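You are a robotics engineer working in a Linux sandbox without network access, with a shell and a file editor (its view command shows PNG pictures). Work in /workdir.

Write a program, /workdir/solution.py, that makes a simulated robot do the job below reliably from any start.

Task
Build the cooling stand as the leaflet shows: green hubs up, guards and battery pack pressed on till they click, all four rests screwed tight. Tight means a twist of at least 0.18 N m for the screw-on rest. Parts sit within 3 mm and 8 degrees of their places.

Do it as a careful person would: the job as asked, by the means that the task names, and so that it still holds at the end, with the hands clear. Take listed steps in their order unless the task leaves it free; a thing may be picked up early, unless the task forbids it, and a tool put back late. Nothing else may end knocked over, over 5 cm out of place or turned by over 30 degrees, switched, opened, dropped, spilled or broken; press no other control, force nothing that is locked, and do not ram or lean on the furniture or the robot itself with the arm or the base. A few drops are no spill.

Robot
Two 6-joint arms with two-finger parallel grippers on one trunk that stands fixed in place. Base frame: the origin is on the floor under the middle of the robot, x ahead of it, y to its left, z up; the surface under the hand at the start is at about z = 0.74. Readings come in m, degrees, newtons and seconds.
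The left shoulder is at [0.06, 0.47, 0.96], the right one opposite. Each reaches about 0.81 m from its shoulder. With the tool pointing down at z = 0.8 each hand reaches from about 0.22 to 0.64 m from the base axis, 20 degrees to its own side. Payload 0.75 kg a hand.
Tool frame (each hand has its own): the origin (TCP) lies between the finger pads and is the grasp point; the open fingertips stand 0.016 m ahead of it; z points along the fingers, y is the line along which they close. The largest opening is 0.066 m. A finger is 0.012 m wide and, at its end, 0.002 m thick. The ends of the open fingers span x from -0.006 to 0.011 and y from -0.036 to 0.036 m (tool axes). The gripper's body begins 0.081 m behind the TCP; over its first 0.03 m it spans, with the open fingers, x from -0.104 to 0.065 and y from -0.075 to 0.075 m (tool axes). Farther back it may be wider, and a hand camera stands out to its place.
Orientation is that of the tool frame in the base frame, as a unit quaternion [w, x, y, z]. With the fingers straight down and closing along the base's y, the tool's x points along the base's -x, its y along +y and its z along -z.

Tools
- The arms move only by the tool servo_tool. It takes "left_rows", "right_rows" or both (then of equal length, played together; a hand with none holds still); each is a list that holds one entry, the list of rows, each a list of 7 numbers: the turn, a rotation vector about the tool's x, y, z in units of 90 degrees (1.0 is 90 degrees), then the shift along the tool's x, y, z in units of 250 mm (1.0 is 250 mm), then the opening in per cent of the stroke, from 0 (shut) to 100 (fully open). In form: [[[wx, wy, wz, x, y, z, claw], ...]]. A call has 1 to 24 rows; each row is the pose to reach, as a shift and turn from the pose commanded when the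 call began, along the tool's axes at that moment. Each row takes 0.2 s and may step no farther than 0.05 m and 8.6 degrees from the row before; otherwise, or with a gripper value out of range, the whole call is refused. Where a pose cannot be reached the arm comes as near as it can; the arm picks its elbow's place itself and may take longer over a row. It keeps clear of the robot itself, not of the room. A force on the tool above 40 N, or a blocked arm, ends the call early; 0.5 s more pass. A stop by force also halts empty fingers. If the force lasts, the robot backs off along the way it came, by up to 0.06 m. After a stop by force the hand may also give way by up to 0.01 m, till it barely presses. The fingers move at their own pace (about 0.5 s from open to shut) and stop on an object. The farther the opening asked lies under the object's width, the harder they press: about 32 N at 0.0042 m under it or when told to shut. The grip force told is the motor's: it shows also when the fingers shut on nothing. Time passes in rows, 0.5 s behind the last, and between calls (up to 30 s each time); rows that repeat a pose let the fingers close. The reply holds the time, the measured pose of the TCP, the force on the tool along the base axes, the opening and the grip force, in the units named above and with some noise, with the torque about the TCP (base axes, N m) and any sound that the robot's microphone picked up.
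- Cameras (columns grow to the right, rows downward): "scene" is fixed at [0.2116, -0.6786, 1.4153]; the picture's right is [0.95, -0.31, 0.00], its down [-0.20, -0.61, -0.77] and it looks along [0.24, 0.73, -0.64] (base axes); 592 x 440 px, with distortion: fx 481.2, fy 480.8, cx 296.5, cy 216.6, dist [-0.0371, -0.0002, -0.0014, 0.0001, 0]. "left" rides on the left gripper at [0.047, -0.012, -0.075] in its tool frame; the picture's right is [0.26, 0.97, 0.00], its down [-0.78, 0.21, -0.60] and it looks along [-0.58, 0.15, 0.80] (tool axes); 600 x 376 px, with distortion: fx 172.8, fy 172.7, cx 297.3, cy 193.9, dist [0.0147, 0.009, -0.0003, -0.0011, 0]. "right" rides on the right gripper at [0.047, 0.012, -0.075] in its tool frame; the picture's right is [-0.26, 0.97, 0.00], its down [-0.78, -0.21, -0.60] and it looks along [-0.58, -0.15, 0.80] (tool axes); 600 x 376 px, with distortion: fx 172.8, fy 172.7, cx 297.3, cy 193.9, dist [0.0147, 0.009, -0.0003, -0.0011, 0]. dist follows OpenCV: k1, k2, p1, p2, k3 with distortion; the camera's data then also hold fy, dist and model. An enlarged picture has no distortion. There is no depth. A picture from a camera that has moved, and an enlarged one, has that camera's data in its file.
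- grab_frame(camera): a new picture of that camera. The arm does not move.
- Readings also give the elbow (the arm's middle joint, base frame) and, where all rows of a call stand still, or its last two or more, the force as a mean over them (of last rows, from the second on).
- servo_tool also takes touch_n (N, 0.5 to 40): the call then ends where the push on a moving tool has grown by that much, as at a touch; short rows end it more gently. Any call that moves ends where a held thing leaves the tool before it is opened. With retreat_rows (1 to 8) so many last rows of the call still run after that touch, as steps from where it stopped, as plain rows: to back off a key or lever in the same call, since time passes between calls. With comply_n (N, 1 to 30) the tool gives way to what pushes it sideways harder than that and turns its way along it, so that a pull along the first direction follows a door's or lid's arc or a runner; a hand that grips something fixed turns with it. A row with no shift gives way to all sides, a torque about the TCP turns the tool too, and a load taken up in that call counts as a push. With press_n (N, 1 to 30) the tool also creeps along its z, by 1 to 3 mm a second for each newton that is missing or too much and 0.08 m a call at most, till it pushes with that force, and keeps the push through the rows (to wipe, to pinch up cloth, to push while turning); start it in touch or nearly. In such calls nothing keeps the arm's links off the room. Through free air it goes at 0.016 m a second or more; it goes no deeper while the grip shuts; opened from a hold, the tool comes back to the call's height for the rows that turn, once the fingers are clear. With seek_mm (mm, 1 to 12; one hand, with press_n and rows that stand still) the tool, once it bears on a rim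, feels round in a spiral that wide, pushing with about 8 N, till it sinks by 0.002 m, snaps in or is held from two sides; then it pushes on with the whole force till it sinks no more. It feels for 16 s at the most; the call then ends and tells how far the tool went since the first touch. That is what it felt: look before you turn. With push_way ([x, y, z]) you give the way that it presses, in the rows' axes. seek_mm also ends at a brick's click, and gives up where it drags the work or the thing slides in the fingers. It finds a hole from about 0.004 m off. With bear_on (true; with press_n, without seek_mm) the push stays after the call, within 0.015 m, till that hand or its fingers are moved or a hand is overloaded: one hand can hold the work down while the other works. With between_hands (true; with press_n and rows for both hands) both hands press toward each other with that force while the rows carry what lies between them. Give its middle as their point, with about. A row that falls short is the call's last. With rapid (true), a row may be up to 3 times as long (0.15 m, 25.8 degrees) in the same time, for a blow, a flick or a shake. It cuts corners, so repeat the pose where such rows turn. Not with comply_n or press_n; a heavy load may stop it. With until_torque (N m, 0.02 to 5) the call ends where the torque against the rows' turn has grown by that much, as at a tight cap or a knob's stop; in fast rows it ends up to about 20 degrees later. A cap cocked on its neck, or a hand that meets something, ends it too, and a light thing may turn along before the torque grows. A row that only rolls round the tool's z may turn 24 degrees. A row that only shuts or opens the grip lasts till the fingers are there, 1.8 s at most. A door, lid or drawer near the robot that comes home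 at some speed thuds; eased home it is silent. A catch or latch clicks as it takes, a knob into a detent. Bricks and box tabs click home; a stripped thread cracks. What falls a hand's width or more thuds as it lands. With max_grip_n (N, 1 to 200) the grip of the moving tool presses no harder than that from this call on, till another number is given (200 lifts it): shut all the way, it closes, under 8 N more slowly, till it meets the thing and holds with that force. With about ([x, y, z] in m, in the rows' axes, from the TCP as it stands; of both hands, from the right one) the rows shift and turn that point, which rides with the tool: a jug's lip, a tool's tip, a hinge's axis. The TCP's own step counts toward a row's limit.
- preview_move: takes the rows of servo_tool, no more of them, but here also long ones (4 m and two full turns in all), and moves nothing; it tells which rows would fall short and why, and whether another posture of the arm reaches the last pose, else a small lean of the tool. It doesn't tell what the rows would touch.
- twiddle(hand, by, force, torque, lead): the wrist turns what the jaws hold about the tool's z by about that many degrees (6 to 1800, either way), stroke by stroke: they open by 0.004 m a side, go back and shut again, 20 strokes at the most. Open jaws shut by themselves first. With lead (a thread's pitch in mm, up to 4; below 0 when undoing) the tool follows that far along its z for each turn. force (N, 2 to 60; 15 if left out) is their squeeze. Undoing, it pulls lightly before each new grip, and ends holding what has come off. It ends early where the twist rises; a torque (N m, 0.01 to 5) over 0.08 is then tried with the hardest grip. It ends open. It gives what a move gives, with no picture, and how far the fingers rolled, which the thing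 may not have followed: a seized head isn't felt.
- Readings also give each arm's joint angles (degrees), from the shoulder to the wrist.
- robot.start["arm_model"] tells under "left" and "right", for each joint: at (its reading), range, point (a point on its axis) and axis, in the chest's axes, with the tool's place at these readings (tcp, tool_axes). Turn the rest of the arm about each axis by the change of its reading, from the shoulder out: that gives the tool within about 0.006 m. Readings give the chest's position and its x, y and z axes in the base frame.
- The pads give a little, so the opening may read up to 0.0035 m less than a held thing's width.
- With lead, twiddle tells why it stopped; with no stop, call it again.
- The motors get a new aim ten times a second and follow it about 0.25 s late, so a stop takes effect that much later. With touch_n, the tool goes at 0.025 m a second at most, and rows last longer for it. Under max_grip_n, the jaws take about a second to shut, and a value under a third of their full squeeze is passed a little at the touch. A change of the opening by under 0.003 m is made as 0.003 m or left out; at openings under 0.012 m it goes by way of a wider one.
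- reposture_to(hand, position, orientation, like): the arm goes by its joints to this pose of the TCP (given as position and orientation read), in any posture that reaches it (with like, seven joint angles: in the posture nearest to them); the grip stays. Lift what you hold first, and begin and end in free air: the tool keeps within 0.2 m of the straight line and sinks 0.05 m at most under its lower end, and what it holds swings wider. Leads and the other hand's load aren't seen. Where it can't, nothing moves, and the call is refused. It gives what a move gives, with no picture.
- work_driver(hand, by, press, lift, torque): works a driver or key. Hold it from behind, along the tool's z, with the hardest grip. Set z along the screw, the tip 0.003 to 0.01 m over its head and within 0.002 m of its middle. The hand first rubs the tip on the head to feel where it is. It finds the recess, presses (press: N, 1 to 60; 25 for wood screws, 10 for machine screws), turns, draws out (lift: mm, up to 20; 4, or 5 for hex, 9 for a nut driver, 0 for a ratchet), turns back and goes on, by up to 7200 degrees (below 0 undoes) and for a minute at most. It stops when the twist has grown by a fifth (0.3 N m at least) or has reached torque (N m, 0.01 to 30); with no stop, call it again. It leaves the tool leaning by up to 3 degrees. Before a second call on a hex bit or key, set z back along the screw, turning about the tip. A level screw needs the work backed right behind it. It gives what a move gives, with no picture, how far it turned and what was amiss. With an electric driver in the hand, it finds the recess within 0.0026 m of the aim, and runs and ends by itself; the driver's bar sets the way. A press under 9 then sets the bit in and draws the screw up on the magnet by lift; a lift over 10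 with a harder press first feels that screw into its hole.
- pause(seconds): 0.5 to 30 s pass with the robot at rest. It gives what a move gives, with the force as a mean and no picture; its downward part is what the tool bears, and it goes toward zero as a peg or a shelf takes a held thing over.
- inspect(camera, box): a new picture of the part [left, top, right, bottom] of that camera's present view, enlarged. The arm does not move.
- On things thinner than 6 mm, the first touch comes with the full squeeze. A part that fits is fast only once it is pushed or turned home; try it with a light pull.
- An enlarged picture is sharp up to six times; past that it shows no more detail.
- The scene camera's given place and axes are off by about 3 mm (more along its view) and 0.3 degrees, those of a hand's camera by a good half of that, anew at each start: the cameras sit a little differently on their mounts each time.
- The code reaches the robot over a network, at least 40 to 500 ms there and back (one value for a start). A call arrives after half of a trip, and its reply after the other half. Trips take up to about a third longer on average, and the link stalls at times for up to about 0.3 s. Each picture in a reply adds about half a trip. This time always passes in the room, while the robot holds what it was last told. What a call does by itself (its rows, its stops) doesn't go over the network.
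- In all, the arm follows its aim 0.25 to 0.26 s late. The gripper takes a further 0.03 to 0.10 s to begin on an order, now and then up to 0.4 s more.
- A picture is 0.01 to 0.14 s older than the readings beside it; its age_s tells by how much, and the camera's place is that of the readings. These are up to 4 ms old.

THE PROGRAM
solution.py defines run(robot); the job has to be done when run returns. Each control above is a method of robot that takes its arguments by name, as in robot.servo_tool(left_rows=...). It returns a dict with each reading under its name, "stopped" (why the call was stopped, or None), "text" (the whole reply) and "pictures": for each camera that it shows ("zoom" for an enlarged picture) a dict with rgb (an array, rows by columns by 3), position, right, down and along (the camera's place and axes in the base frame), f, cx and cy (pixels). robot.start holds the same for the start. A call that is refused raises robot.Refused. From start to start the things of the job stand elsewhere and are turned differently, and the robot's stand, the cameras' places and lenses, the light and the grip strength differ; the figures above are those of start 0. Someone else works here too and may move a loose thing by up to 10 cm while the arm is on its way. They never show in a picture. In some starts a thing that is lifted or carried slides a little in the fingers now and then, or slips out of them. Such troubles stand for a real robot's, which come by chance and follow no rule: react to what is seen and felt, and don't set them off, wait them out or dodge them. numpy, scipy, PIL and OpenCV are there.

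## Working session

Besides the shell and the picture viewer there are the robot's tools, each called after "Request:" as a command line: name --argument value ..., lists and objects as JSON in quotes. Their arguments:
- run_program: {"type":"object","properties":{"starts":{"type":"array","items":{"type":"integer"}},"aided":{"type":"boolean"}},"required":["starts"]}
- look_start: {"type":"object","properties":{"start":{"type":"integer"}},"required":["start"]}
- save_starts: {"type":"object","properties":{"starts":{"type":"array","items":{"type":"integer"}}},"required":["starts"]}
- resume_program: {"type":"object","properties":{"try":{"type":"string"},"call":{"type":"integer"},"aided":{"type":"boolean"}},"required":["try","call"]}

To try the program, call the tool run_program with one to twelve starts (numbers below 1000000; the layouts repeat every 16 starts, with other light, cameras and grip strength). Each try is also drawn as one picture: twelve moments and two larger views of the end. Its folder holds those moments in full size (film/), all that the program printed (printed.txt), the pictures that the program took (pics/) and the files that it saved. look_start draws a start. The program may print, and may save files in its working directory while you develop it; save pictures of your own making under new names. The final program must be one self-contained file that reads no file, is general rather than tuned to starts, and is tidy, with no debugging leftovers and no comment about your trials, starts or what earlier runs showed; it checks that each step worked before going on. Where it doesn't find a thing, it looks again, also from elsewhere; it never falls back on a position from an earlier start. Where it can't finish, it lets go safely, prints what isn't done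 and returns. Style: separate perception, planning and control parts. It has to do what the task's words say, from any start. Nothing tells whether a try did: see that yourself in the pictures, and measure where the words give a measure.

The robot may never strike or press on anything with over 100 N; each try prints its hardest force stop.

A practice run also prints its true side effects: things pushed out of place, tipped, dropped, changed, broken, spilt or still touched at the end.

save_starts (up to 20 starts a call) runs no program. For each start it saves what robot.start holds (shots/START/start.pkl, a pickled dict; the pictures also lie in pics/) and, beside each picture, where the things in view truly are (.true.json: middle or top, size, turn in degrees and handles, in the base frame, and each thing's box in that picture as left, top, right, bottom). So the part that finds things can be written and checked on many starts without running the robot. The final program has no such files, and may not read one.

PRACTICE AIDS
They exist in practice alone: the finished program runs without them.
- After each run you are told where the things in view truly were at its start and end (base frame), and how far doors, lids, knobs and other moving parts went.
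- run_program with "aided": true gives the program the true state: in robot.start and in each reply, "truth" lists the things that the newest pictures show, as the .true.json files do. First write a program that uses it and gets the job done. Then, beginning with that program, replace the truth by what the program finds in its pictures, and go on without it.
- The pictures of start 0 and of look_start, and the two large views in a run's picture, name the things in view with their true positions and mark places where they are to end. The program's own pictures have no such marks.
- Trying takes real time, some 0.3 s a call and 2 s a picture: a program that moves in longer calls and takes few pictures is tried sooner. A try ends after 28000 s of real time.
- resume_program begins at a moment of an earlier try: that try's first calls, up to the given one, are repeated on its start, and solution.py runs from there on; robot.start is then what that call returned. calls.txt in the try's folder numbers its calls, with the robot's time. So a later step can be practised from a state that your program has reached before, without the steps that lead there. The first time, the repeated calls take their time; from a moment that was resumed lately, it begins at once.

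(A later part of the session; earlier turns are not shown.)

```bash
cd /workdir && cat src/e_find.py src/g_plan.py
```

```text
# ======================================================================================
# Perception: finding the things
# ======================================================================================

class TopView:
    """The table as seen from straight above at some height, put together from views."""

    LOW, HIGH = np.array([0.25, -0.6]), np.array([0.85, 0.8])

    def __init__(self, views, z, step):
        self.z, self.step = z, step
        cells = np.stack(np.indices(((self.HIGH - self.LOW) / step).astype(int))[::-1], axis=-1)
        points = self.points(cells)
        rgb, self.quality = np.zeros(points.shape, np.float32), np.zeros(points.shape[:2])
        for view in views:
            to_eye = view.camera[:3, 3] - points
            quality = unit(to_eye)[..., 2] ** 3 * view.shows(points.reshape(-1, 3)).reshape(points.shape[:2])
            better = quality > self.quality
            rgb[better], self.quality[better] = view.sample(view.project(points))[better], quality[better]
        tone = logs(rgb)
        self.seen, self.light = self.quality > 0, tone[..., 1]
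        self.red, self.blue = tone[..., 0] - self.light, tone[..., 2] - self.light
        self.green = -self.red - self.blue

    def points(self, cells):
        """The points of cells that are given as column and row."""
        xy = self.LOW + np.asarray(cells)[..., ::-1] * self.step
        return np.concatenate([xy, np.full((*xy.shape[:-1], 1), self.z)], axis=-1)

    def blobs(self, mask, fill, thinnest):
        """The outlines of a mask's patches, with narrow gaps filled and thin streaks left out."""
        mask = (mask & self.seen).astype(np.uint8)
        for operation, size in ((cv2.MORPH_CLOSE, fill), (cv2.MORPH_OPEN, thinnest)):
            kernel = cv2.getStructuringElement(cv2.MORPH_ELLIPSE, (2 * int(size / self.step / 2) + 1,) * 2)
            mask = cv2.morphologyEx(mask, operation, kernel)
        return list(cv2.findContours(mask, cv2.RETR_EXTERNAL, cv2.CHAIN_APPROX_SIMPLE)[0])


def find_plate(view):
    """The plate is the oblong, green all round, with three green holes in it."""
    top = TopView([view], PLATE_TOP, 4 * MM)
    green = ((np.clip(top.green / 0.25, 0, 1) - 0.5) * top.seen).astype(np.float32)
    around = np.stack([*np.indices((101, 101)) - 50, np.zeros((101, 101))], axis=-1) * top.step
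    matches = []
    for yaw in range(0, 360, 5):
        points = around @ about(Z, yaw)
        outside = (np.abs(points[..., :2]) - PLATE_HALF).max(axis=-1)
        bays = np.linalg.norm(points[:, :, None] - BAYS, axis=-1).min(axis=-1) < BAY_RADIUS
        kernel = np.select([bays, outside < 0, outside < 20 * MM], [3, -1, 2]).astype(np.float32)
        _, score, _, cell = cv2.minMaxLoc(cv2.filter2D(green, -1, kernel, borderType=cv2.BORDER_CONSTANT))
        matches.append((score, pose(top.points(cell), about(Z, yaw))))
    guess = max(matches, key=lambda match: match[0])[1]
    guesses = [guess, guess @ turn(Z * 180)]
    fit = search_shape(view, PLATE, guesses, (20, 20, 5, 5), 20 * MM, tries=4)
    return fit_shape(view, PLATE, fit.place, (20, 20, 5, 5), 5)


def find_board(views):
    """The green board as a solid."""
    top = TopView(views, BOARD_TOP, 1.5 * MM)
    patches = top.blobs(top.green > 0.2, 0, 30 * MM)
    large = [patch for patch in patches if cv2.contourArea(patch) * top.step ** 2 > 0.003]
    corners = top.points(cv2.boxPoints(cv2.minAreaRect(np.vstack(large))))
    return Solid(np.vstack([corners, corners - Z * BOARD_HEIGHT]))


def find_leaflet(views, plate):
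    """The leaflet, which leans back behind the board, as a solid; None if it doesn't show."""
    top = TopView(views, TABLE_TOP, 3 * MM)
    behind = carry(inverse(plate), top.points(np.stack(np.indices(top.seen.shape)[::-1], axis=-1)))
    paper = (top.blue - top.red < 0.08) & (behind[..., 0] > 0.1) & (np.abs(behind[..., 1]) < 0.35)
    patches = top.blobs(paper, 0, 30 * MM)
    if not patches:
        return None
    outline = top.points(max(patches, key=cv2.contourArea)[:, 0])
    hull = outline[ConvexHull(outline[:, :2]).vertices]
    sides = np.roll(hull, -1, axis=0) - hull
    along = unit(sides[(-sides @ plate[:3, 1]).argmax()])
    back = np.cross(Z, along)
    foot = outline[outline @ back < (outline @ back).min() + 12 * MM]
    ends = [foot[pick(foot @ along)] + way * 5 * MM * along for pick, way in ((np.argmin, -1), (np.argmax, 1))]
    return Solid([end + back * depth + Z * height for end in ends
                  for depth, height in ((-4 * MM, 0), (0.11, 0.28), (0.2, 0.28), (0.2, 0))])


def colour_spots(view):
    """Points over the table where the colours suggest a part, each with the shape it may be."""
    top = TopView([view], BOARD_TOP + 10 * MM, 1.25 * MM)
    red, blue, light = top.red, top.blue, top.light
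    usual = np.median(light[top.quality > 0.3]) if (top.quality > 0.3).any() else 0.0
    plain = (red > -0.075) & (blue < 0.07)
    yellow = (blue < -0.5) & (red > -0.05) & (red < 0.4) & (light > usual - 0.4)
    pale = plain & (blue > -0.2) & (light > usual + 0.05)
    kinds = ((FILTER, blue - red > 0.5, 4, 0, (35, 85)),             # mask, fill, thinnest, sizes in mm
             (FAN, top.green > 0.68, 0, 6, (8, 26)),
             (BATTERY, yellow, 0, 8, (25, 80)),
             (GUARD, pale, 6, 12, (35, 85)),
             (REST, plain & ~yellow & (light < usual + 0.15), 0, 13, (20, 48)),
             (POST, pale, 6, 6, (14, 50)))
    spots = []
    for shape, mask, fill, thinnest, (least, most) in kinds:
        for patch in top.blobs(mask & (top.quality > 0.2), fill * MM, thinnest * MM):
            cell, radius = cv2.minEnclosingCircle(patch)
            if least <= 2 * radius * top.step / MM <= most:
                spots.append((shape, top.points(cell)))
    return spots


def find_part(view, shape, spot, floor, others=()):
    """Fit a part that shows at a spot, whichever way it is turned, over a floor of that height."""
    pixel = view.project(spot)

    def guesses(rotation, half_height, period, step):
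        middle = view.on_level(pixel, floor + 2 * half_height) - Z * half_height
        return [pose(middle, about(Z, yaw) @ rotation) @ pose(-shape.middle) for yaw in np.arange(0, period, step)]

    leeway = (10, 10, 1 if shape is POST else 8, 8)
    best = search_shape(view, shape, guesses(np.eye(3), shape.height / 2, shape.period or 1, 10), leeway, 8 * MM, others)
    if best.score < 0.75 and shape is POST:
        lying = search_shape(view, shape, guesses(about(Y, 90), POST_RADIUS, 180, 15), (5, 10, 6, 1), 8 * MM, others)
        best = max(best, lying, key=lambda fit: fit.score)
    elif best.score < 0.8:
        best = max(best, find_tilted(view, shape, best.place, others), key=lambda fit: fit.score)
    return best


def find_tilted(view, shape, place, others):
    """Fit a part that may lie aslant, as over the board's edge."""
    middle = carry(place, shape.middle)
    guesses = [turn(axis * 20, middle) @ level(place) @ turn(Z * yaw)
               for axis in compass(np.arange(0, 360, 45.0)) for yaw in ((-10, 0, 10) if shape.period else (0,))]
    fit = search_shape(view, shape, guesses, (8, 8, 10, 8), 5 * MM, others, tries=4)
    return fit_shape(view, shape, fit.place, (8, 8, 10, 8), 6, others)


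# ======================================================================================
# Planning
# ======================================================================================

@dataclass(eq=False)
class Part:
    shape: Shape
    place: np.ndarray
    seated: bool = False

    @property
    def middle(self):
        return carry(self.place, self.shape.middle)

    @property
    def solids(self):
        return [solid.at(self.place) for solid in self.shape.solids]


class Layout:
    """What is known to be on the table."""

    def __init__(self):
        self.plate = None
        self.parts = []
        self.board = None
        self.fixtures, self.fixture_wire = [], np.empty((0, 3))

    def add_fixture(self, solid):
        self.fixtures.append(solid)
        self.fixture_wire = np.vstack([self.fixture_wire, solid.wire(5 * MM)])

    def move_plate(self, plate):
        """The seated parts go with the plate."""
        for part in self.parts:
            if part.seated:
                part.place = plate @ inverse(self.plate) @ part.place
        self.plate = plate

    def things(self, without=None):
        return [Part(PLATE, self.plate)] + [part for part in self.parts if part is not without]

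    def solids(self, without=None, near=None, within=0.15):
        return [solid for part in self.things(without) for solid in part.solids
                if near is None or part.shape is PLATE or np.linalg.norm(part.middle - near) < within]

    def floor(self, point):
        """The height of the table, board or plate under a point."""
        if (np.abs(carry(inverse(self.plate), point)[:2]) < PLATE_HALF).all():
            return self.plate[2, 3]
        on_board = self.board.depth(np.array([[*point[:2], BOARD_TOP - 3 * MM]]))[0] < 0
        return BOARD_TOP if on_board else TABLE_TOP


class Obstacles:
    """Tells how far a hand keeps from all things but one."""

    BODY_MARGIN = 6 * MM

    def __init__(self, layout, without=None):
        solids = layout.fixtures + layout.solids(without)
        self.planes = np.vstack([[(0, 0, 1, -TABLE_TOP)]] + [solid.planes for solid in solids])
        self.firsts = np.cumsum([0, 1] + [len(solid.planes) for solid in solids[:-1]])
        self.wire = np.vstack([layout.fixture_wire]
                              + [carry(part.place, part.shape.wire) for part in layout.things(without)])

    def room(self, place, solids, radius):
        """The least gap between solids, all within the radius of their frame's origin, and the things."""
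        corners = carry(place, np.vstack([solid.corners for solid in solids]))
        least = np.maximum.reduceat(corners @ self.planes[:, :3].T + self.planes[:, 3], self.firsts, axis=1).min()
        near = self.wire[self.wire[:, 2] > corners[:, 2].min() - 0.02]
        near = carry(inverse(place), near[((near - place[:3, 3]) ** 2).sum(axis=1) < radius ** 2])
        return min(least, *(solid.depth(near).min(initial=0.02) for solid in solids))

    def clearance(self, tool, opening):
        return min(self.room(tool, finger_solids(round(opening, 3)), 0.11),
                   self.room(tool, BODY, 0.23) - self.BODY_MARGIN)


@dataclass(frozen=True)
class Grip:
    """A way to hold a shape: across its y (or its x, if turned), leaning about the line of closing."""
    shape: Shape
    lean: float
    turned: bool = False

    @property
    def width(self):
        return 2 * self.shape.half[0 if self.turned else 1]

    @property
    def tool(self):
        """The tool's pose in the shape's frame. The fingers end a little over the shape's foot."""
        foot = {POST: 17 * MM, BATTERY: 8.5 * MM}.get(self.shape, 2 * MM)
        free = self.shape.height - foot
        cos, sin = np.cos(np.radians(self.lean)), abs(np.sin(np.radians(self.lean)))
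        pinch = max(free / 2, free - 8 * MM)
        bite = (free - pinch - PAD_HALF_WIDTH * sin) / cos
        if self.shape is POST:
            bite = min(bite, 7 * MM)
        return (pose(-Z * pinch, about(Z, 90 * self.turned) @ about(-Y, self.lean) @ DOWN)
                @ pose(Z * bite - FINGERTIP))


def grips_of(shape):
    most = 55 if shape is POST else 50
    return [Grip(shape, lean, turned) for lean in range(-most, most + 1, 5)
            for turned in ((True, False) if shape is BATTERY else (False,))]


def awkwardness(linkage, tool):
    """How ill a tool pose suits an arm for fine work; infinite if it is of no use."""
    if tool[2, 2] > -0.5:
        return np.inf
    q = linkage.angles(tool)
    if q[2] < 28 or (q < linkage.low + 6).any() or (q > linkage.high - 6).any() or abs(q[4]) < 12:
        return np.inf
    slant = angle_between(tool[:3, :3] @ SIGHT, -Z)
    return ((max(0, 55 - q[2]) / 10) ** 2 + (angle_between(tool[:3, 2], -Z) / 28) ** 2
            + (max(0, slant - 45) / 18) ** 2 + (q[3] / 90) ** 2 + (q[5] / 200) ** 2)


def crowding(obstacles, tool, opening):
    """The cost of coming straight down to a tool pose between the things; infinite if it can't."""
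    least = np.inf
    for height in (0, 0.012, 0.03, 0.055):
        least = min(least, obstacles.clearance(pose(Z * height) @ tool, opening) - (1 * MM if height == 0 else 2 * MM))
        if least < 0:
            return np.inf
    return (max(0.0, 3 * MM - least) / (2.5 * MM)) ** 2


def best_stance(linkage, obstacles, grip, place, spare):
    """The best tool pose with which a grip holds a thing at a place, and its cost."""
    in_shape = grip.tool
    tools = [place @ symmetry @ in_shape for symmetry in grip.shape.symmetries]
    best = np.inf, None
    for cost, tool in sorted(((awkwardness(linkage, tool), tool) for tool in tools), key=lambda pair: pair[0]):
        if cost >= best[0]:
            break
        cost += crowding(obstacles, tool, min(grip.width + spare, WIDEST))
        if cost < best[0]:
            best = cost, tool
    return best


@dataclass
class Move:
    """One pick and one put by one arm."""
    side: str
    grip: Grip
    pick: np.ndarray        # tool poses
    put: np.ndarray
    goal: np.ndarray        # the part's place after it
    cost: float


PICK_SPARE, PUT_SPARE = 14 * MM, 8 * MM          # by so much the fingers stand wider than the part


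def plan_move(linkages, obstacles, shape, place, goal):
    """The best way for one arm to take a part from its place to a goal, or None."""
    best = None
    for (side, linkage), grip in itertools.product(linkages.items(), grips_of(shape)):
        put_cost, put = best_stance(linkage, obstacles, grip, goal, PUT_SPARE)
        if put is None or (best and 1.5 * put_cost > best.cost):
            continue
        pick_cost, pick = best_stance(linkage, obstacles, grip, place, PICK_SPARE)
        cost = pick_cost + 1.5 * put_cost + (3 if shape is BATTERY and not grip.turned else 0)
        if pick is not None and (best is None or cost < best.cost):
            best = Move(side, grip, pick, put, goal, cost)
    return best


def drawn_in(linkage, tool, elbow=36):
    """The tool pose, moved toward the shoulder till the elbow is bent by at least so much."""
    inward = unit((linkage.shoulder - tool[:3, 3] + tool[:3, 2] * linkage.HAND) * (1, 1, 0))
    while linkage.angles(tool)[2] < elbow and np.linalg.norm((tool[:3, 3] - linkage.shoulder)[:2]) > 0.2:
        tool = pose(inward * 4 * MM) @ tool
    return tool


def straight(linkage, start, end):
    distance, angle = gap(start, end)
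    count = int(max(distance / 0.02, angle / 8)) + 1
    return [linkage.angles(blend(start, end, (i + 1) / count)) for i in range(count)]


def plan_route(linkage, obstacles, start, goal, opening):
    """Joint angles from one tool pose to another: up, across over everything, and down."""
    routes = []
    for height, elbow in ((0.895, 34), (0.92, 45), (0.95, 60), (1.0, 75)):
        above = [drawn_in(linkage, pose(Z * max(0, height - end[2, 3])) @ end, min(elbow, 180)) for end in (start, goal)]
        first, last = (linkage.angles(tool) for tool in above)
        across = np.linspace(first, last, int(np.abs(last - first).max() / 6) + 2)
        tools = [linkage.tool(q) for q in across]
        room = min(min(obstacles.clearance(tool, opening), tool[2, 3] - 0.865) for tool in tools)
        routes.append((room, straight(linkage, start, above[0]) + list(across) + straight(linkage, above[1], goal)))
        if room > 12 * MM:
            break
    return max(routes, key=lambda route: route[0])[1]
```

```bash
cd /workdir && cat src/m_arm.py src/n_hand.py src/s_survey.py
```

```text
# ======================================================================================
# Control: one arm
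# ======================================================================================

class Arm:
    """Drives one arm by its joints, making up for their softness and friction.

    A soft joint comes to rest short of its aim, by its friction and load over its stiffness, so
    each row leads the wanted angle by that much. The robot doesn't tell the pose it was last
    commanded, from which the rows count; it is estimated from the readings.
    """

    STIFFNESS = np.array([45, 135, 150, 25, 50, 10]) * np.pi / 180          # N m for a degree
    SAG = np.array([0, 0.11, 0.11, 0.35, 0.35, 0])                          # degrees for a N m of weight
    DRAG = np.array([0.15, 0.15, 0.38, 0.2, 0.27, 0.15])                    # degrees
    LIFT_DRAG, SINK_DRAG = 0.12, 0.042                                      # the shoulder's, for a N m
    TORQUE_NOISE = np.array([0.3, 0.3, 0.2, 0.03, 0.04, 0.03])              # N m
    JITTER = np.array([0.06, 0.17, 0.3, 0.15, 0.3, 0.13])                   # degrees, of the motors' aims
    STROKE = 0.0665
    TRUST = 0.15
    ROWS = 20

    def __init__(self, robot, side):
        self.robot, self.side = robot, side
        self.linkage = Linkage(robot.start, side)
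        self.offsets = np.zeros(6)             # true joint angles less the read ones
        self.claw = 100.0
        self.read(robot.start)
        self.aim = self.q + self.lead(self.q, np.zeros(6))

    def read(self, reply):
        def value(name):
            return np.asarray(reply[f"{self.side}_{name}"], float)
        self.reply = reply
        self.read_tool = pose(value("position"), Rotation.from_quat(np.roll(value("orientation"), -1)).as_matrix())
        # The joints and the pose are both rounded; together they tell the angles more finely.
        mirror = -1 if self.side == "left" else 1
        q = np.delete(value("joint angles"), 2) * [mirror, 1, 1, mirror, 1, mirror]
        points, axes, tool = self.linkage.joints(q)
        miss = np.r_[(self.read_tool[:3, 3] - tool[:3, 3]) / (2.5 * MM), spin_of(self.read_tool @ inverse(tool))]
        jacobian = self.linkage.jacobian(q) * np.repeat([np.radians(1) / (2.5 * MM), 1], 3)[:, None]
        self.q = q + np.linalg.solve(jacobian.T @ jacobian + np.eye(6), jacobian.T @ miss)
        self.force, self.torque = value("wrist_force"), value("torque")
        self.strain = -np.c_[np.cross(axes, points[3] - points), axes] @ np.r_[self.force, self.torque]
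        self.opening = float(value("opening"))

    @property
    def tool(self):
        """Where the tool truly is."""
        return self.linkage.tool(self.q + self.offsets)

    def lead(self, q, way):
        """How far ahead of its angle each joint's aim must lie, when it moves that way (-1 to 1)."""
        weight = self.linkage.weight(q)
        drag = self.DRAG.copy()
        drag[1] += abs(weight[1]) * (self.LIFT_DRAG if way[1] < 0 else self.SINK_DRAG)
        return drag * way - self.SAG * weight

    def estimate_aim(self, moved, trust, free):
        """Bring the commanded pose in line with the readings."""
        implied = self.q + self.lead(self.q, np.zeros(6)) + self.strain / self.STIFFNESS
        doubt = (self.TORQUE_NOISE / self.STIFFNESS) ** 2
        if free:
            way = np.sign(moved) * (np.abs(moved) > 2 * self.JITTER)
            by_drag = self.q + self.lead(self.q, way)
            drag_doubt = np.where(way == 0, self.lead(self.q, np.ones(6)) - self.lead(self.q, -np.ones(6)),
                                  0.5 * self.DRAG + 0.1) ** 2 / 4
            implied = (implied * drag_doubt + by_drag * doubt) / (doubt + drag_doubt)
        self.aim = self.aim + (implied - self.aim) * trust

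    def play(self, aims, free=True, **options):
        """Send joint aims as rows. Tells why the robot stopped early, if it did."""
        for first in range(0, len(aims), self.ROWS):
            chunk = aims[first:first + self.ROWS]
            origin = inverse(self.linkage.tool(self.aim))
            steps = [origin @ self.linkage.tool(aim) for aim in chunk]
            rows = [np.r_[spin_of(step) / 90, step[:3, 3] / 0.25, self.claw].tolist() for step in steps]
            before = self.q
            self.read(self.robot.servo_tool(**{f"{self.side}_rows": [rows]}, **options))
            self.aim = chunk[-1]
            if self.reply["stopped"]:
                if "commanded pose is now the measured one" in self.reply["stopped"]:
                    self.aim = self.q
                else:
                    self.estimate_aim(None, 1.0, False)
                return self.reply["stopped"]
            if free is not None:
                self.estimate_aim(self.q - before, self.TRUST, free)
        return None

    def follow(self, path, speed, **options):
        """Go through true joint angles, easing in and out; speed is the TCP's, in m for a row."""
        knots = np.vstack([self.q, np.asarray(path) - self.offsets])
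        lengths = [max(distance, angle * 0.006, np.abs(b - a).max() * 0.003, 1e-9) for a, b in zip(knots, knots[1:])
                   for distance, angle in [gap(self.linkage.tool(a), self.linkage.tool(b))]]
        marks = np.r_[0, np.cumsum(lengths)]
        count = int(np.ceil(1.5 * marks[-1] / speed)) + 1
        shares = np.linspace(0, 1, count + 1)
        along = marks[-1] * shares ** 2 * (3 - 2 * shares)
        wanted = np.array([np.interp(along, marks, column) for column in knots.T]).T
        segments = np.clip(np.searchsorted(marks, along[1:]) - 1, 0, len(lengths) - 1)
        ways = np.clip(np.diff(knots, axis=0)[segments] / (0.3 * self.DRAG), -1, 1)
        return self.play([q + self.lead(q, way) for q, way in zip(wanted[1:], ways)], **options)

    def go(self, tool, speed=0.035, **options):
        """Go to a true tool pose along a straight line."""
        return self.follow(straight(self.linkage, self.tool, tool), speed, **options)

    def set_fingers(self, opening, **options):
        self.claw = float(np.clip(100 * opening / self.STROKE, 0, 100))
        self.read(self.robot.servo_tool(**{f"{self.side}_rows": [[[0.0] * 6 + [self.claw]]]}, **options))

    def bear(self, force, **options):
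        """Push on what the tool touches with a force, given in the base frame, by straining the joints."""
        torque = self.linkage.jacobian(self.q + self.offsets)[:3].T @ force
        aim = self.q + self.lead(self.q, np.clip(torque / self.TORQUE_NOISE, -1, 1)) + torque / self.STIFFNESS
        count = int(gap(self.linkage.tool(self.aim), self.linkage.tool(aim))[0] / 0.012) + 2
        return self.play(list(np.linspace(self.aim, aim, count)[1:]) + [aim], free=None, **options)


# ======================================================================================
# Control: a hand's skills
# ======================================================================================

class Setback(Exception):
    """A step did not work."""


class Hand:
    """An arm and its camera at work on the table."""

    def __init__(self, robot, side, layout):
        self.side, self.layout = side, layout
        self.arm = Arm(robot, side)
        self.camera = HandCamera(robot, self.arm)
        self.linkage = self.arm.linkage
        self.parked = False

    def swing_to(self, tool):
        """Go to a pose by the joints alone; for moves high over the table."""
        self.parked = False
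        self.arm.follow([self.linkage.angles(tool)], 0.04)

    def travel(self, tool, load=None):
        """Go to a pose over the top of everything."""
        self.parked = False
        route = plan_route(self.linkage, Obstacles(self.layout, load), self.arm.tool, tool, self.arm.opening)
        return self.arm.follow(route, 0.035 if load is None else 0.028)

    def park(self):
        if not self.parked:
            home = pose(self.linkage.shoulder + (0.21, 0, 0.04), DOWN)
            self.swing_to(home) if self.layout.board is None else self.travel(home)
            self.parked = True

    def spot(self, part, radius):
        """Look at a loose part and bring its place up to date. Tells if it was there."""
        view = self.camera.look(part.middle, radius + 1.5 * max(*part.shape.half, part.shape.height / 2))
        others = self.layout.solids(part, part.middle)
        leeway = (8, 5, 0.5 if part.shape is POST and part.place[2, 2] > 0.9 else 4, 8)
        fit = search_shape(view, part.shape, [part.place], leeway, radius, others)
        if fit.score > 0.55:
            part.place = fit.place
        return fit.score > 0.55

    def pick(self, part, move):
        arm, grip = self.arm, move.grip
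        in_part = inverse(part.place) @ move.pick
        arm.claw = 100 * min(grip.width + PICK_SPARE, WIDEST) / arm.STROKE
        self.travel(pose(Z * 0.05) @ move.pick)
        for radius, height, speed in ((12 * MM, 0.016, 0.012), (4 * MM, 0, 0.005)):
            if not self.spot(part, radius):
                raise Setback(f"the {part.shape.name} is not where it was")
            target = settled(part) @ in_part
            arm.go(pose(Z * height) @ target, speed)
        for _ in range(2):
            if abs(arm.tool[2, 3] - target[2, 3]) > 1 * MM:
                arm.go(target, 0.004)
        self.held = inverse(arm.tool) @ settled(part)
        arm.set_fingers(0)
        note('picked', opening=arm.opening, err=(arm.tool - target)[:3, 3] / MM, grip=arm.reply[self.side + '_grip_force'])
        if not grip.width - 5 * MM < arm.opening < grip.width + 2.5 * MM:
            raise Setback(f"the fingers did not get hold of the {part.shape.name}")
        self.held[1, 3] -= carry(self.held, part.shape.middle)[1]
        arm.go(pose(Z * 0.03) @ arm.tool, 0.012)
        self.check_hold(part, self.camera.look(carry(arm.tool @ self.held, part.shape.middle), 0.045))

    def check_hold(self, part, view):
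        """See how the part lies in the fingers."""
        leeway = (2, 2, 1 if part.shape is POST else 2, 3)
        fit = search_shape(view, part.shape, [self.arm.tool @ self.held], leeway, 3 * MM)
        if fit.score < 0.45:
            raise Setback(f"the {part.shape.name} does not lie right in the fingers")
        self.held = inverse(self.arm.tool) @ fit.place
        part.place = fit.place

    def check_plate(self, view, near, load=None):
        layout = self.layout
        others = [solid for part in layout.parts if part.seated or part is load for solid in part.solids]
        fit = fit_shape(view, PLATE, layout.plate, (3, 1, 0.25, 1), 8, others, carry(inverse(layout.plate), near))
        if fit.score > 0.5 and fit.count > 25:
            layout.move_plate(level(turn(spin_of(swing(fit.place[:3, 2], Z)), near) @ fit.place))
        return fit.score > 0.5

    def thread(self, part, seat, entry, tolerance):
        """Bring the held part over its pins or stud, and down them to its seat (given in the plate's frame)."""
        arm, layout = self.arm, self.layout

        def tool_at(height):
            return pose(Z * height) @ layout.plate @ seat @ inverse(self.held)

        def miss():
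            middle = carry(layout.plate @ seat, part.shape.middle)
            view = self.camera.look([middle, carry(arm.tool @ self.held, part.shape.middle)], 0.075)
            self.check_hold(part, view)
            self.check_plate(view, middle, part)
            feet = np.array([(-20, 20, 0), (20, -20, 0)]) * MM * bool(part.shape.period) - Z * part.shape.height
            error = carry(part.place, feet) - carry(layout.plate @ seat, feet)
            note('miss', n=view.n, err=error / MM, tilt=spin_of(swing(Z, part.place[:3, 2])), f=arm.force, held=self.held)
            return np.linalg.norm(error[:, :2], axis=1).max(), error[:, 2].mean()

        self.travel(tool_at(entry + 0.018), part)
        miss()
        for _ in range(12):
            for _ in range(4):
                arm.go(tool_at(entry + 3 * MM), 0.005)
                if miss()[0] < tolerance:
                    break
            arm.go(pose(-Z * (miss_z := arm.tool[2, 3] - tool_at(max(entry - 7 * MM, -2 * MM))[2, 3])) @ arm.tool, 0.004)
            height = arm.tool[2, 3] - tool_at(0)[2, 3]
            note('probe', below=(entry - height) / MM, f=arm.force)
            if height < entry - 3 * MM:
                break
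        else:
            raise Setback(f"the {part.shape.name} would not go on")
        arm.go(tool_at(-2 * MM), 0.006, free=False)
        note('down', h=(arm.tool - tool_at(0))[:3, 3] / MM, f=arm.force)
        return miss

    def release(self, part, grip):
        arm = self.arm
        part.place = arm.tool @ self.held
        arm.set_fingers(grip.width + PUT_SPARE)
        arm.go(pose(Z * 0.04) @ arm.tool, 0.012)


def settled(part):
    """A part's place with a slight tilt taken for an error of sight."""
    if angle_between(part.place[:3, 2], Z) > 4:
        return part.place
    return turn(spin_of(swing(part.place[:3, 2], Z)), part.middle) @ part.place


# ======================================================================================
# The job: getting to know the table
# ======================================================================================

KIT = {FILTER: 3, FAN: 3, GUARD: 3, BATTERY: 1, POST: 4, REST: 4}


class Bench:
    """Both hands and what they know of the table. One hand works at a time."""

    # Where the hands look from: x, y and the tool's lean ahead.
    PLATE_STATIONS = ((0.44, 0.14, 0), (0.40, 0.30, 10), (0.50, 0.30, 0), (0.36, 0.05, 0))
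    STATIONS = {"left": ((0.37, 0.56, 0), (0.58, 0.54, 10), (0.55, 0.30, 10), (0.37, 0.32, 0), (0.38, 0.09, 0)),
                "right": ((0.37, -0.30, 0), (0.57, -0.31, 10), (0.52, -0.09, 20), (0.37, -0.09, 0))}
    # Round the plate: how far back and up from its middle, the tool's roll, its lean ahead and aside.
    CALIBRATION_POSES = ((0.13, 0.17, 0, 10, 0), (0.12, 0.10, 40, 10, 0), (0.12, 0.10, -40, 10, 0),
                         (0.07, 0.11, 0, 30, 0), (0.12, 0.12, 0, 15, 25), (0.12, 0.12, 0, 15, -25),
                         (0.17, 0.10, 0, 0, 0))

    def __init__(self, robot):
        self.layout = Layout()
        self.hands = {side: Hand(robot, side, self.layout) for side in ("right", "left")}
        self.linkages = {side: hand.linkage for side, hand in self.hands.items()}

    def use(self, side):
        for hand in self.hands.values():
            if hand.side != side:
                hand.park()
        return self.hands[side]

    def calibrate(self):
        calibration = None
        for side in ("left", "right"):
            hand = self.use(side)
            view, plate = self.seek_plate(hand)
            calibration = calibration or Calibration([each.camera for each in self.hands.values()],
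                                                     level(plate, PLATE_TOP))
            calibration.add(hand.camera, view, plate)
            hand.camera.balance(view, plate)
            for back, up, roll, ahead, aside in self.CALIBRATION_POSES:
                middle = calibration.plate[:3, 3]
                outward = heading(middle - hand.linkage.shoulder)
                rotation = about(Z, outward) @ about(X, aside) @ about(-Y, ahead) @ about(Z, roll) @ DOWN
                hand.swing_to(drawn_in(hand.linkage, pose(middle - compass(outward) * back + Z * up, rotation), 40))
                view = hand.camera.look(carry(calibration.plate, PLATE.solids[0].corners), 0.01)
                fit = search_shape(view, PLATE, [calibration.plate], (20, 20, 5, 5), 20 * MM)
                fit = fit_shape(view, PLATE, fit.place, (20, 20, 5, 5), 4)
                if fit.score > 0.55:
                    calibration.add(hand.camera, view, fit.place)
        self.layout.plate = calibration.plate

    def seek_plate(self, hand):
        for x, y, lean in self.PLATE_STATIONS:
            hand.swing_to(pose((x, y * np.sign(hand.linkage.shoulder[1]), 0.97), about(-Y, lean) @ DOWN))
            view = hand.camera.look()
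            fit = find_plate(view)
            if fit.score > 0.55 and fit.count > 200:
                return view, fit.place
        raise Setback("the stand's plate was not found")

    def survey(self):
        """Look over the whole table with both hands."""
        views = []
        for side in ("right", "left"):
            hand = self.use(side)
            hand.arm.set_fingers(0.015)
            for x, y, lean in self.STATIONS[side]:
                hand.swing_to(drawn_in(hand.linkage, pose((x, y, 0.96), about(-Y, lean) @ DOWN)))
                views.append(hand.camera.look())
                self.register(hand, views[-1])
        self.layout.board = find_board(views)
        for fixture in (self.layout.board, find_leaflet(views, self.layout.plate)):
            if fixture is not None:
                self.layout.add_fixture(fixture)

    def register(self, hand, view):
        """Take a closer look at whatever in the view may be a part that isn't known yet."""
        layout = self.layout
        for shape, spot in colour_spots(view):
            pixel = view.project(spot)
            ray = (view.on_level(pixel, TABLE_TOP) - view.camera[:3, 3]) @ inverse(view.camera)[:3, :3].T
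            explained = any(solid.at(inverse(view.camera)).hides(ray[None], 3 * MM)[0]
                            for solid in layout.solids() + layout.fixtures[1:])
            if explained or sum(part.shape is shape for part in layout.parts) >= KIT[shape]:
                continue
            close = hand.camera.look(spot, 0.045)
            fit = find_part(close, shape, spot, BOARD_TOP - 4 * MM, layout.solids(near=spot))
            lowest = carry(fit.place, shape.wire)[:, 2].min()
            if fit.score > 0.6 and fit.count > 0.6 * len(shape.edges(Z + X * 0.3)) * 0.6 and abs(lowest - BOARD_TOP) < 0.025:
                layout.parts.append(Part(shape, fit.place))
```

```bash
cd /workdir && cat dev/rec.py dev/rep.py dev/ev.py dev/x_e1.py dev/load.py; ls runs/020_start3 runs/020_start3/film
```

```text
# ---- development harness ----
import pickle, time, traceback
np.set_printoptions(precision=2, suppress=True, linewidth=220)
LOG = []
def note(kind, **kw):
    LOG.append(dict(kind=kind, **kw))
def dump():
    pickle.dump(LOG, open('log.pkl', 'wb'))
class Recorder:
    def __init__(s, robot):
        s.robot = robot; s.start = robot.start; s.Refused = robot.Refused; s.n = 0; s.last = robot.start
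    def __getattr__(s, name):
        def call(**kw):
            r = getattr(s.robot, name)(**kw); s.n += 1; s.last = r
            note('call', n=s.n, name=name, kw=kw, r={k: v for k, v in r.items() if k not in ('pictures', 'arm_model')},
                 pic={k: v for k, v in r['pictures']['zoom'].items() if k != 'rgb'} if 'zoom' in r.get('pictures', {}) else None)
            return r
        return call
_look=HandCamera.look
def look(s,points=None,margin=0.0):
    v=_look(s,points,margin); v.n=s.robot.n
    note('look',n=v.n,side=s.arm.side,q=s.arm.q,opening=s.arm.opening,camera=v.camera,mount=s.mount,gains=s.gains,tool=s.arm.tool,points=points); return v
HandCamera.look=look
def _logged(f):
    def g(view,shape,*a,**k):
        _logged.depth+=1
        try: r=f(view,shape,*a,**k)
        finally: _logged.depth-=1
        if _logged.depth==0: note('fit',fn=f.__name__,n=getattr(view,'n',0),shape=shape.name,place=r.place,score=r.score,count=r.count,args=[x for x in a if isinstance(x,(np.ndarray,float,tuple)) and not (isinstance(x,tuple) and x and isinstance(x[0],Solid))])
        return r
    return g
_logged.depth=0
find_part,find_tilted,search_shape,fit_shape=map(_logged,(find_part,find_tilted,search_shape,fit_shape))
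def snapshot(b,tag=''):
    L=b.layout
    note('state',tag=tag,n=b.hands['left'].arm.robot.n,plate=L.plate,parts=[(p.shape.name,p.place,p.seated) for p in L.parts],fixtures=[f.corners for f in L.fixtures],
         hands={s:dict(offsets=h.arm.offsets,mount=h.camera.mount,given=h.camera.given_mount,gains=h.camera.gains,aim=h.arm.aim,claw=h.arm.claw,parked=h.parked,lens=(h.camera.lens.f,h.camera.lens.centre)) for s,h in b.hands.items()})
def run(robot):
    r = Recorder(robot)
    note('start', r={k: v for k, v in robot.start.items() if k != 'pictures'})
    try:
        experiment(r)
    except Exception:
        print('\n'.join(l for l in traceback.format_exc().splitlines() if 'File' in l or not l.startswith(' '))[-500:])
    finally:
        dump()
from load import *
SHAPES={s.name:s for s in(PLATE,FILTER,FAN,GUARD,BATTERY,POST,REST)}
class Run:
    def __init__(s,run):
        s.dir=glob.glob(f'../runs/{run}*')[0]; s.L=pickle.load(open(s.dir+'/log.pkl','rb')); fs=sorted(glob.glob(s.dir+'/pics/*_zoom.png'),key=lambda f:int(os.path.basename(f).split('_')[0]))
        ins=[e for e in s.L if e['kind']=='call' and e['name']=='inspect']; s.F={e['n']:f for e,f in zip(ins,fs[len(fs)-len(ins):])}
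        s.looks={e['n']:e for e in s.L if e['kind']=='look'}; s.start=s.L[0]['r']
    def of(s,k): return [e for e in s.L if e['kind']==k]
    def view(s,n):
        e=s.looks[n]; return View(loadpic(s.F[n]),e['camera'],[x.at(inverse(e['mount'])) for x in finger_solids(e['opening'])],e['gains'])
    def layout(s,i=-1):
        st=s.of('state')[i]; L=Layout(); L.plate=st['plate']; L.parts=[Part(SHAPES[n],p,se) for n,p,se in st['parts']]
        for c in st['fixtures']: L.add_fixture(Solid(c))
        L.board=L.fixtures[0] if L.fixtures else None; return L
    def show(s,ns,cols=4,sc=.62,fits=True,crop=None):
        ims=[]
        for n in ns:
            fs=[e for e in s.of('fit') if e['n']==n]; last={(e['shape'],tuple(np.round(e['place'][:2,3]/.03))):e for e in fs}
            im=draw(s.view(n),[(SHAPES[e['shape']],e['place']) for e in last.values()] if fits else [],sc if sc>=1 else 1)
            if sc<1: im=cv2.resize(im,None,fx=sc,fy=sc,interpolation=cv2.INTER_AREA)
            ims.append(label(im,f"{n} "+' '.join('%s %.2f/%d'%(e['shape'].split()[-1],e['score'],e['count']) for e in last.values())))
        cv2.imwrite('../pics/m.png',grid(ims,cols))
if __name__=='__main__':
    r=Run(sys.argv[1]); L=r.layout(); tr=r.start['truth']; P0=truthpose([t for t in tr if 'plate' in t['name']][0]); E=P0@inverse(L.plate); print('plate off',(L.plate-P0)[:3,3]/MM)
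    for p in L.parts:
        c=carry(E,p.middle); t=min(tr,key=lambda t:np.linalg.norm(t['centre']-c)); d=(c-t['centre'])/MM
        print(p.shape.name[-6:],(c/MM).round(),'tilt %.0f'%angle_between(p.place[:3,2],Z),d.round(1) if np.linalg.norm(d)<15 else '',end=' | ')
    r.show([e['n'] for e in r.of('fit') if e['fn']=='find_part'],6,.42)
from rep import *
def fmt(v):
    if isinstance(v,np.ndarray): return '' if v.shape==(4,4) else str(np.round(v,1).ravel().tolist()).replace(', ',',')
    if isinstance(v,(float,np.floating)): return '%.4g'%v
    return str(v)
r=Run(sys.argv[1]); skip=set(sys.argv[2].split(',')) if len(sys.argv)>2 else set(); lo=int(sys.argv[3]) if len(sys.argv)>3 else 0; hi=int(sys.argv[4]) if len(sys.argv)>4 else 1e9; on=False; sc=[]; n=0
for e in r.L:
    k=e['kind']
    if k=='call': n=e['n']
    if k=='state' and e['tag']!='cal': on=True
    if not on or not lo<=n<=hi: continue
    if k=='fit': sc.append('%s%.2f'%(e['shape'].split()[-1][:2],e['score']))
    if k=='call':
        if e['r'].get('stopped') or e['r'].get('sound'): print(n,'  !!',e['name'],e['r'].get('stopped'),e['r'].get('sound'))
    elif k not in('look','fit','state','start') and k not in skip:
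        print(n,k,*[f'{a}={fmt(b)}' for a,b in e.items() if a not in('kind','n') and fmt(b)],*sc); sc=[]
def said(arm):
    r=arm.reply; return {k:v for k,v in r.items() if not any(k.startswith(p) for p in('left','right','chest','text','truth','pictures','clock')) and v}
def experiment(robot):
    b=Bench(robot); b.calibrate(); b.survey(); snapshot(b,'survey'); L=b.layout
    print([sum(p.shape is s for p in L.parts) for s in KIT])
    def do(shape,seat,entry,tol,grips=None):
        ms=[(plan_move(b.linkages,Obstacles(L,p),shape,settled(p),L.plate@seat),p) for p in L.parts if p.shape is shape and not p.seated]
        m,p=min([x for x in ms if x[0]],key=lambda x:x[0].cost); h=b.use(m.side); seat=inverse(L.plate)@m.put@inverse(m.grip.tool)
        note('plan',shape=shape.name,side=m.side,lean=m.grip.lean,cost=m.cost,q=h.linkage.angles(m.put))
        h.pick(p,m); miss=h.thread(p,seat,entry,tol); miss(); return m,p,h,seat,miss
    def press(h,miss):
        for F in (4,8,12,16,20,25,30):
            z=h.arm.tool[:3,3].copy(); h.arm.bear(-Z*F); note('press',F=F,d=(h.arm.tool[:3,3]-z)/MM,f=h.arm.force,said=said(h.arm))
            if said(h.arm): break
        miss(); h.arm.bear(Z*0); miss()
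    def done(h,p,m):
        h.release(p,m.grip); h.spot(p,.004); note('seated',shape=p.shape.name,rel=(inverse(L.plate)@p.place)[:3,3]/MM); p.seated=True
    z=0
    for shape in (FILTER,FAN,GUARD):
        m,p,h,seat,miss=do(shape,pose(BAYS[0]+Z*(z+shape.height)),PIN_HEIGHT-z,.9*MM); z+=shape.height
        if shape is GUARD: press(h,miss)
        done(h,p,m)
    m,p,h,seat,miss=do(POST,pose(STUDS[2]+Z*POST_HEIGHT),STUD_HEIGHT,1.2*MM); done(h,p,m); snapshot(b,'post')
    try:
        m,p,h,seat,miss=do(BATTERY,pose(HOLDER+Z*BATTERY_HEIGHT),HOLDER_HEIGHT,.7*MM); press(h,miss); done(h,p,m)
    finally: snapshot(b,'end')
import glob,os,sys,json,pickle
SRC=os.path.join(os.path.dirname(os.path.abspath(__file__)),'..','src')
for _f in sorted(glob.glob(SRC+'/[a-y]_*.py')): exec(compile(open(_f).read(),_f,'exec'))
np.set_printoptions(precision=2,suppress=True,linewidth=200)
def loadpic(path):
    p=json.load(open(path.replace('.png','.json'))); p['rgb']=cv2.imread(path)[:,:,::-1].copy(); return p
def draw(view,items,scale=1,gamma=.7):
    im=(255*(view.rgb[:,:,::-1]/255)**gamma).astype(np.uint8); im=cv2.resize(im,None,fx=scale,fy=scale,interpolation=cv2.INTER_CUBIC)
    for it in items:
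        shape,place=it[:2]; others=it[2] if len(it)>2 else ()
        t=view.visible_edges(shape,place,others)
        if len(t)==0: continue
        px,n=view.trace(t,inverse(view.camera)@place)
        off,su=edge_candidates(view,px,n,t[:,COLOUR],3); ok=(su*np.exp(-.5*(off/1.3)**2)).max(1)>.3
        for p,o in zip(px,ok): cv2.circle(im,tuple((((p+.5)*scale-.5)*16).astype(int)),16,(0,255,255) if o else (0,0,255),-1,cv2.LINE_AA,4)
    return im
def grid(ims,n):
    h=max(i.shape[0] for i in ims);w=max(i.shape[1] for i in ims)
    ims=[cv2.copyMakeBorder(i,0,h-i.shape[0],0,w-i.shape[1],cv2.BORDER_CONSTANT) for i in ims]
    while len(ims)%n: ims=ims+[np.zeros_like(ims[0])]
    return np.vstack([np.hstack(ims[i:i+n]) for i in range(0,len(ims),n)])
def label(im,t):
    cv2.putText(im,t,(4,14),0,.45,(0,0,0),3);cv2.putText(im,t,(4,14),0,.45,(255,255,255),1); return im
def toolpose(r,sd):
    q=r[sd+'_orientation']; return pose(r[sd+'_position'],Rotation.from_quat([*q[1:],q[0]]).as_matrix())
def truthpose(t):
    if t['name']=='stand plate': return pose([*t['centre'][:2],0.768],spin([0,0,t['yaw']+90]))
    return pose([*t['centre'][:2],t['foot_top_z'][1]],spin([0,0,t['yaw']]))
def handview(e):
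    sd=e['side']; T=toolpose(e['r'],sd); C=camera_pose(e['pic']); M=inverse(C)@T
    return View(e['pic'],C,[s.at(M) for s in finger_solids(e['r'][sd+'_opening'])]),T
def bundle(make,P,obs,iters=4,fixed=(),prior=1.0,verbose=True):
    """make(P)->Shape ; obs: list of [view,place,others]; refines P (mm) and places"""
    from scipy.spatial import cKDTree
    names=[k for k in P if k not in fixed]
    for it in range(iters):
        sh=make(P); shs=[make({**P,k:P[k]+.01}) for k in names]
        A=np.eye(len(names))/prior**2*.01; b=np.zeros(len(names)); tot=[];sc=[]
        for o in obs:
            v,pl,oth=o; f=fit_shape(v,sh,pl,[.01]*3+[5]*3,5,oth); o[1]=pl=f.place; sc.append(f.score)
            t=v.visible_edges(sh,pl,oth)
            if len(t)<12: continue
            ic=inverse(v.camera)@pl; px,n=v.trace(t,ic); off,su=edge_candidates(v,px,n,t[:,COLOUR],5)
            be=su*np.exp(-.5*(off/(2.5 if it<iters-2 else 1.3))**2); k=be.argmax(1); r=off[np.arange(len(k)),k]; w=be.max(1)*t[:,WEIGHT]
            eye=inverse(ic)[:3,3]; Js=[]
            for s2 in shs:
                t2=s2.edges(eye); d,i=cKDTree(np.c_[t2[:,POINT],t2[:,OUTWARD]*.01]).query(np.c_[t[:,POINT],t[:,OUTWARD]*.01])
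                Js.append(((v.pixels(carry(ic,t2[i,POINT]))-px)*n).sum(1)/.01*(d<1e-4))
            Js=np.array(Js).T
            Jp=np.array([((v.pixels(carry(ic@(pose(np.eye(3)[j]*1e-5) if j<3 else turn(np.eye(3)[j-3]*.01)),t[:,POINT]))-px)*n).sum(1)/.01 for j in range(6)]).T
            H=np.linalg.inv(Jp.T@(Jp*w[:,None])+np.eye(6)*.01); G=Js.T@(Jp*w[:,None])
            A+=Js.T@(Js*w[:,None])-G@H@G.T; b+=Js.T@(w*r)-G@H@(Jp.T@(w*r)); tot.append((w@r**2)/w.sum())
        d=np.linalg.solve(A,b)
        for k,x in zip(names,d): P[k]+=x
        if verbose: print('rms %.3f score %.3f'%(np.sqrt(np.mean(tot)),np.mean(sc)))
    sd=np.sqrt(np.diag(np.linalg.inv(A)))
    print(', '.join('%s %.2f(%.2f)'%(k,P[k],s) for k,s in zip(names,sd)))
runs/020_start3:
calls.txt
film
film.png
log.pkl
pics
printed.txt
solution.py

runs/020_start3/film:
00_0s.png
01_25s.png
02_48s.png
03_72s.png
04_91s.png
05_116s.png
06_137s.png
07_176s.png
08_208s.png
09_261s.png
10_307s.png
11_364s.png
```

```bash
cd /workdir/dev && python3 ev.py 020_start3 "" 175 260 | cut -c1-330 | head -50; cat ../runs/020_start3/printed.txt | cut -c1-600
```

```text
179 picked opening=0.0209 err=[-0.8,0.6,-1.2] grip=30.9 pa0.96 pa0.92
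183   !! servo_tool stopped in row 10 (right hand): the force on the tool passed its limit at 40 N (the readings are from after the stop); the commanded pose is now the measured one None
184 miss err=[-49.4,-79.8,99.3,-49.1,-79.5,98.1] tilt=[4.2,-2.5,0.0] f=[-3.2,-4.0,-2.9] pa0.81 pa0.96 pl0.31
186   !! servo_tool stopped in row 2 (right hand): the force on the tool passed its limit at 40 N (the readings are from after the stop); the commanded pose is now the measured one None
187 miss err=[-44.0,-70.3,85.3,-43.4,-69.7,83.3] tilt=[6.3,-3.5,0.0] f=[5.7,9.0,-0.7] pa0.95 pl0.25
188   !! servo_tool stopped in row 20 (right hand): the force on the tool passed its limit at 40 N (the readings are from after the stop); the commanded pose is now the measured one None
189 miss err=[-39.9,-64.2,104.9,-39.5,-63.8,102.5] tilt=[8.6,-5.3,0.0] f=[-5.3,-7.6,0.7] pa0.88 pl0.24
190   !! servo_tool stopped in row 19 (right hand): the force on the tool passed its limit at 40 N (the readings are from after the stop); the commanded pose is now the measured one None
191 miss err=[-38.8,-63.4,106.2,-38.4,-63.0,103.9] tilt=[8.9,-5.7,0.0] f=[-5.1,-8.4,1.3] pa0.90 pl0.25
192   !! servo_tool stopped in row 20 (right hand): the force on the tool passed its limit at 40 N (the readings are from after the stop); the commanded pose is now the measured one None
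193 miss err=[-39.2,-63.1,105.5,-38.8,-62.6,103.1] tilt=[9.0,-5.6,0.0] f=[-4.1,-6.0,-0.7] pa0.89 pl0.26
196 probe below=2.379 f=[-0.7,-0.9,1.4]
197   !! servo_tool stopped in row 16 (right hand): the force on the tool passed its limit at 40 N (the readings are from after the stop); the commanded pose is now the measured one None
198 miss err=[-33.0,-53.8,30.5,-32.7,-53.5,28.0] tilt=[10.4,-6.7,0.0] f=[5.4,10.1,-1.1] pa0.86 pl0.87
199   !! servo_tool stopped in row 10 (right hand): the force on the tool passed its limit at 40 N (the readings are from after the stop); the commanded pose is now the measured one None
200 miss err=[-28.7,-46.2,89.4,-28.7,-46.0,85.9] tilt=[14.4,-9.4,0.0] f=[-5.3,-7.0,-0.3] pa0.88 pl0.83
201   !! servo_tool stopped in row 20 (right hand): the force on the tool passed its limit at 40 N (the readings are from after the stop); the commanded pose is now the measured one None
202 miss err=[-37.0,-60.2,103.2,-36.9,-59.9,100.1] tilt=[11.7,-7.2,0.0] f=[-2.7,-4.4,0.4] pa0.86 pl0.85
203   !! servo_tool stopped in row 20 (right hand): the force on the tool passed its limit at 40 N (the readings are from after the stop); the commanded pose is now the measured one None
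204 miss err=[-39.9,-67.3,103.6,-39.9,-67.2,101.2] tilt=[9.9,-6.3,0.0] f=[-4.5,-6.7,-0.2] pa0.88 pl0.86
207 probe below=4.074 f=[1.5,4.5,2.5]
208   !! servo_tool stopped in row 14 (right hand): the force on the tool passed its limit at 40 N (the readings are from after the stop); the commanded pose is now the measured one None
208 down h=[-31.6,-55.2,46.0] f=[-11.5,-17.0,1.5]
209 miss err=[-24.2,-46.1,49.1,-23.8,-45.6,46.3] tilt=[12.9,-8.8,0.0] f=[-11.5,-17.0,1.5] pa0.88 pl0.79
210 press F=4 d=[-1.7,-0.3,-6.8] f=[-10.9,-17.8,0.3] said={'stops so far': '10, the hardest at 40 N'}
211 miss err=[-25.8,-46.4,42.7,-25.4,-45.9,39.8] tilt=[12.6,-8.3,0.0] f=[-10.9,-17.8,0.3] pa0.86 pl0.80
213 miss err=[-25.6,-45.1,43.0,-25.3,-44.6,39.8] tilt=[12.9,-8.3,0.0] f=[-5.7,-7.8,-1.5] pa0.85 pl0.79
216 seated shape=battery pack rel=[-73.3,-49.7,61.6] pa0.05
[3, 3, 3, 1, 4, 4]
```

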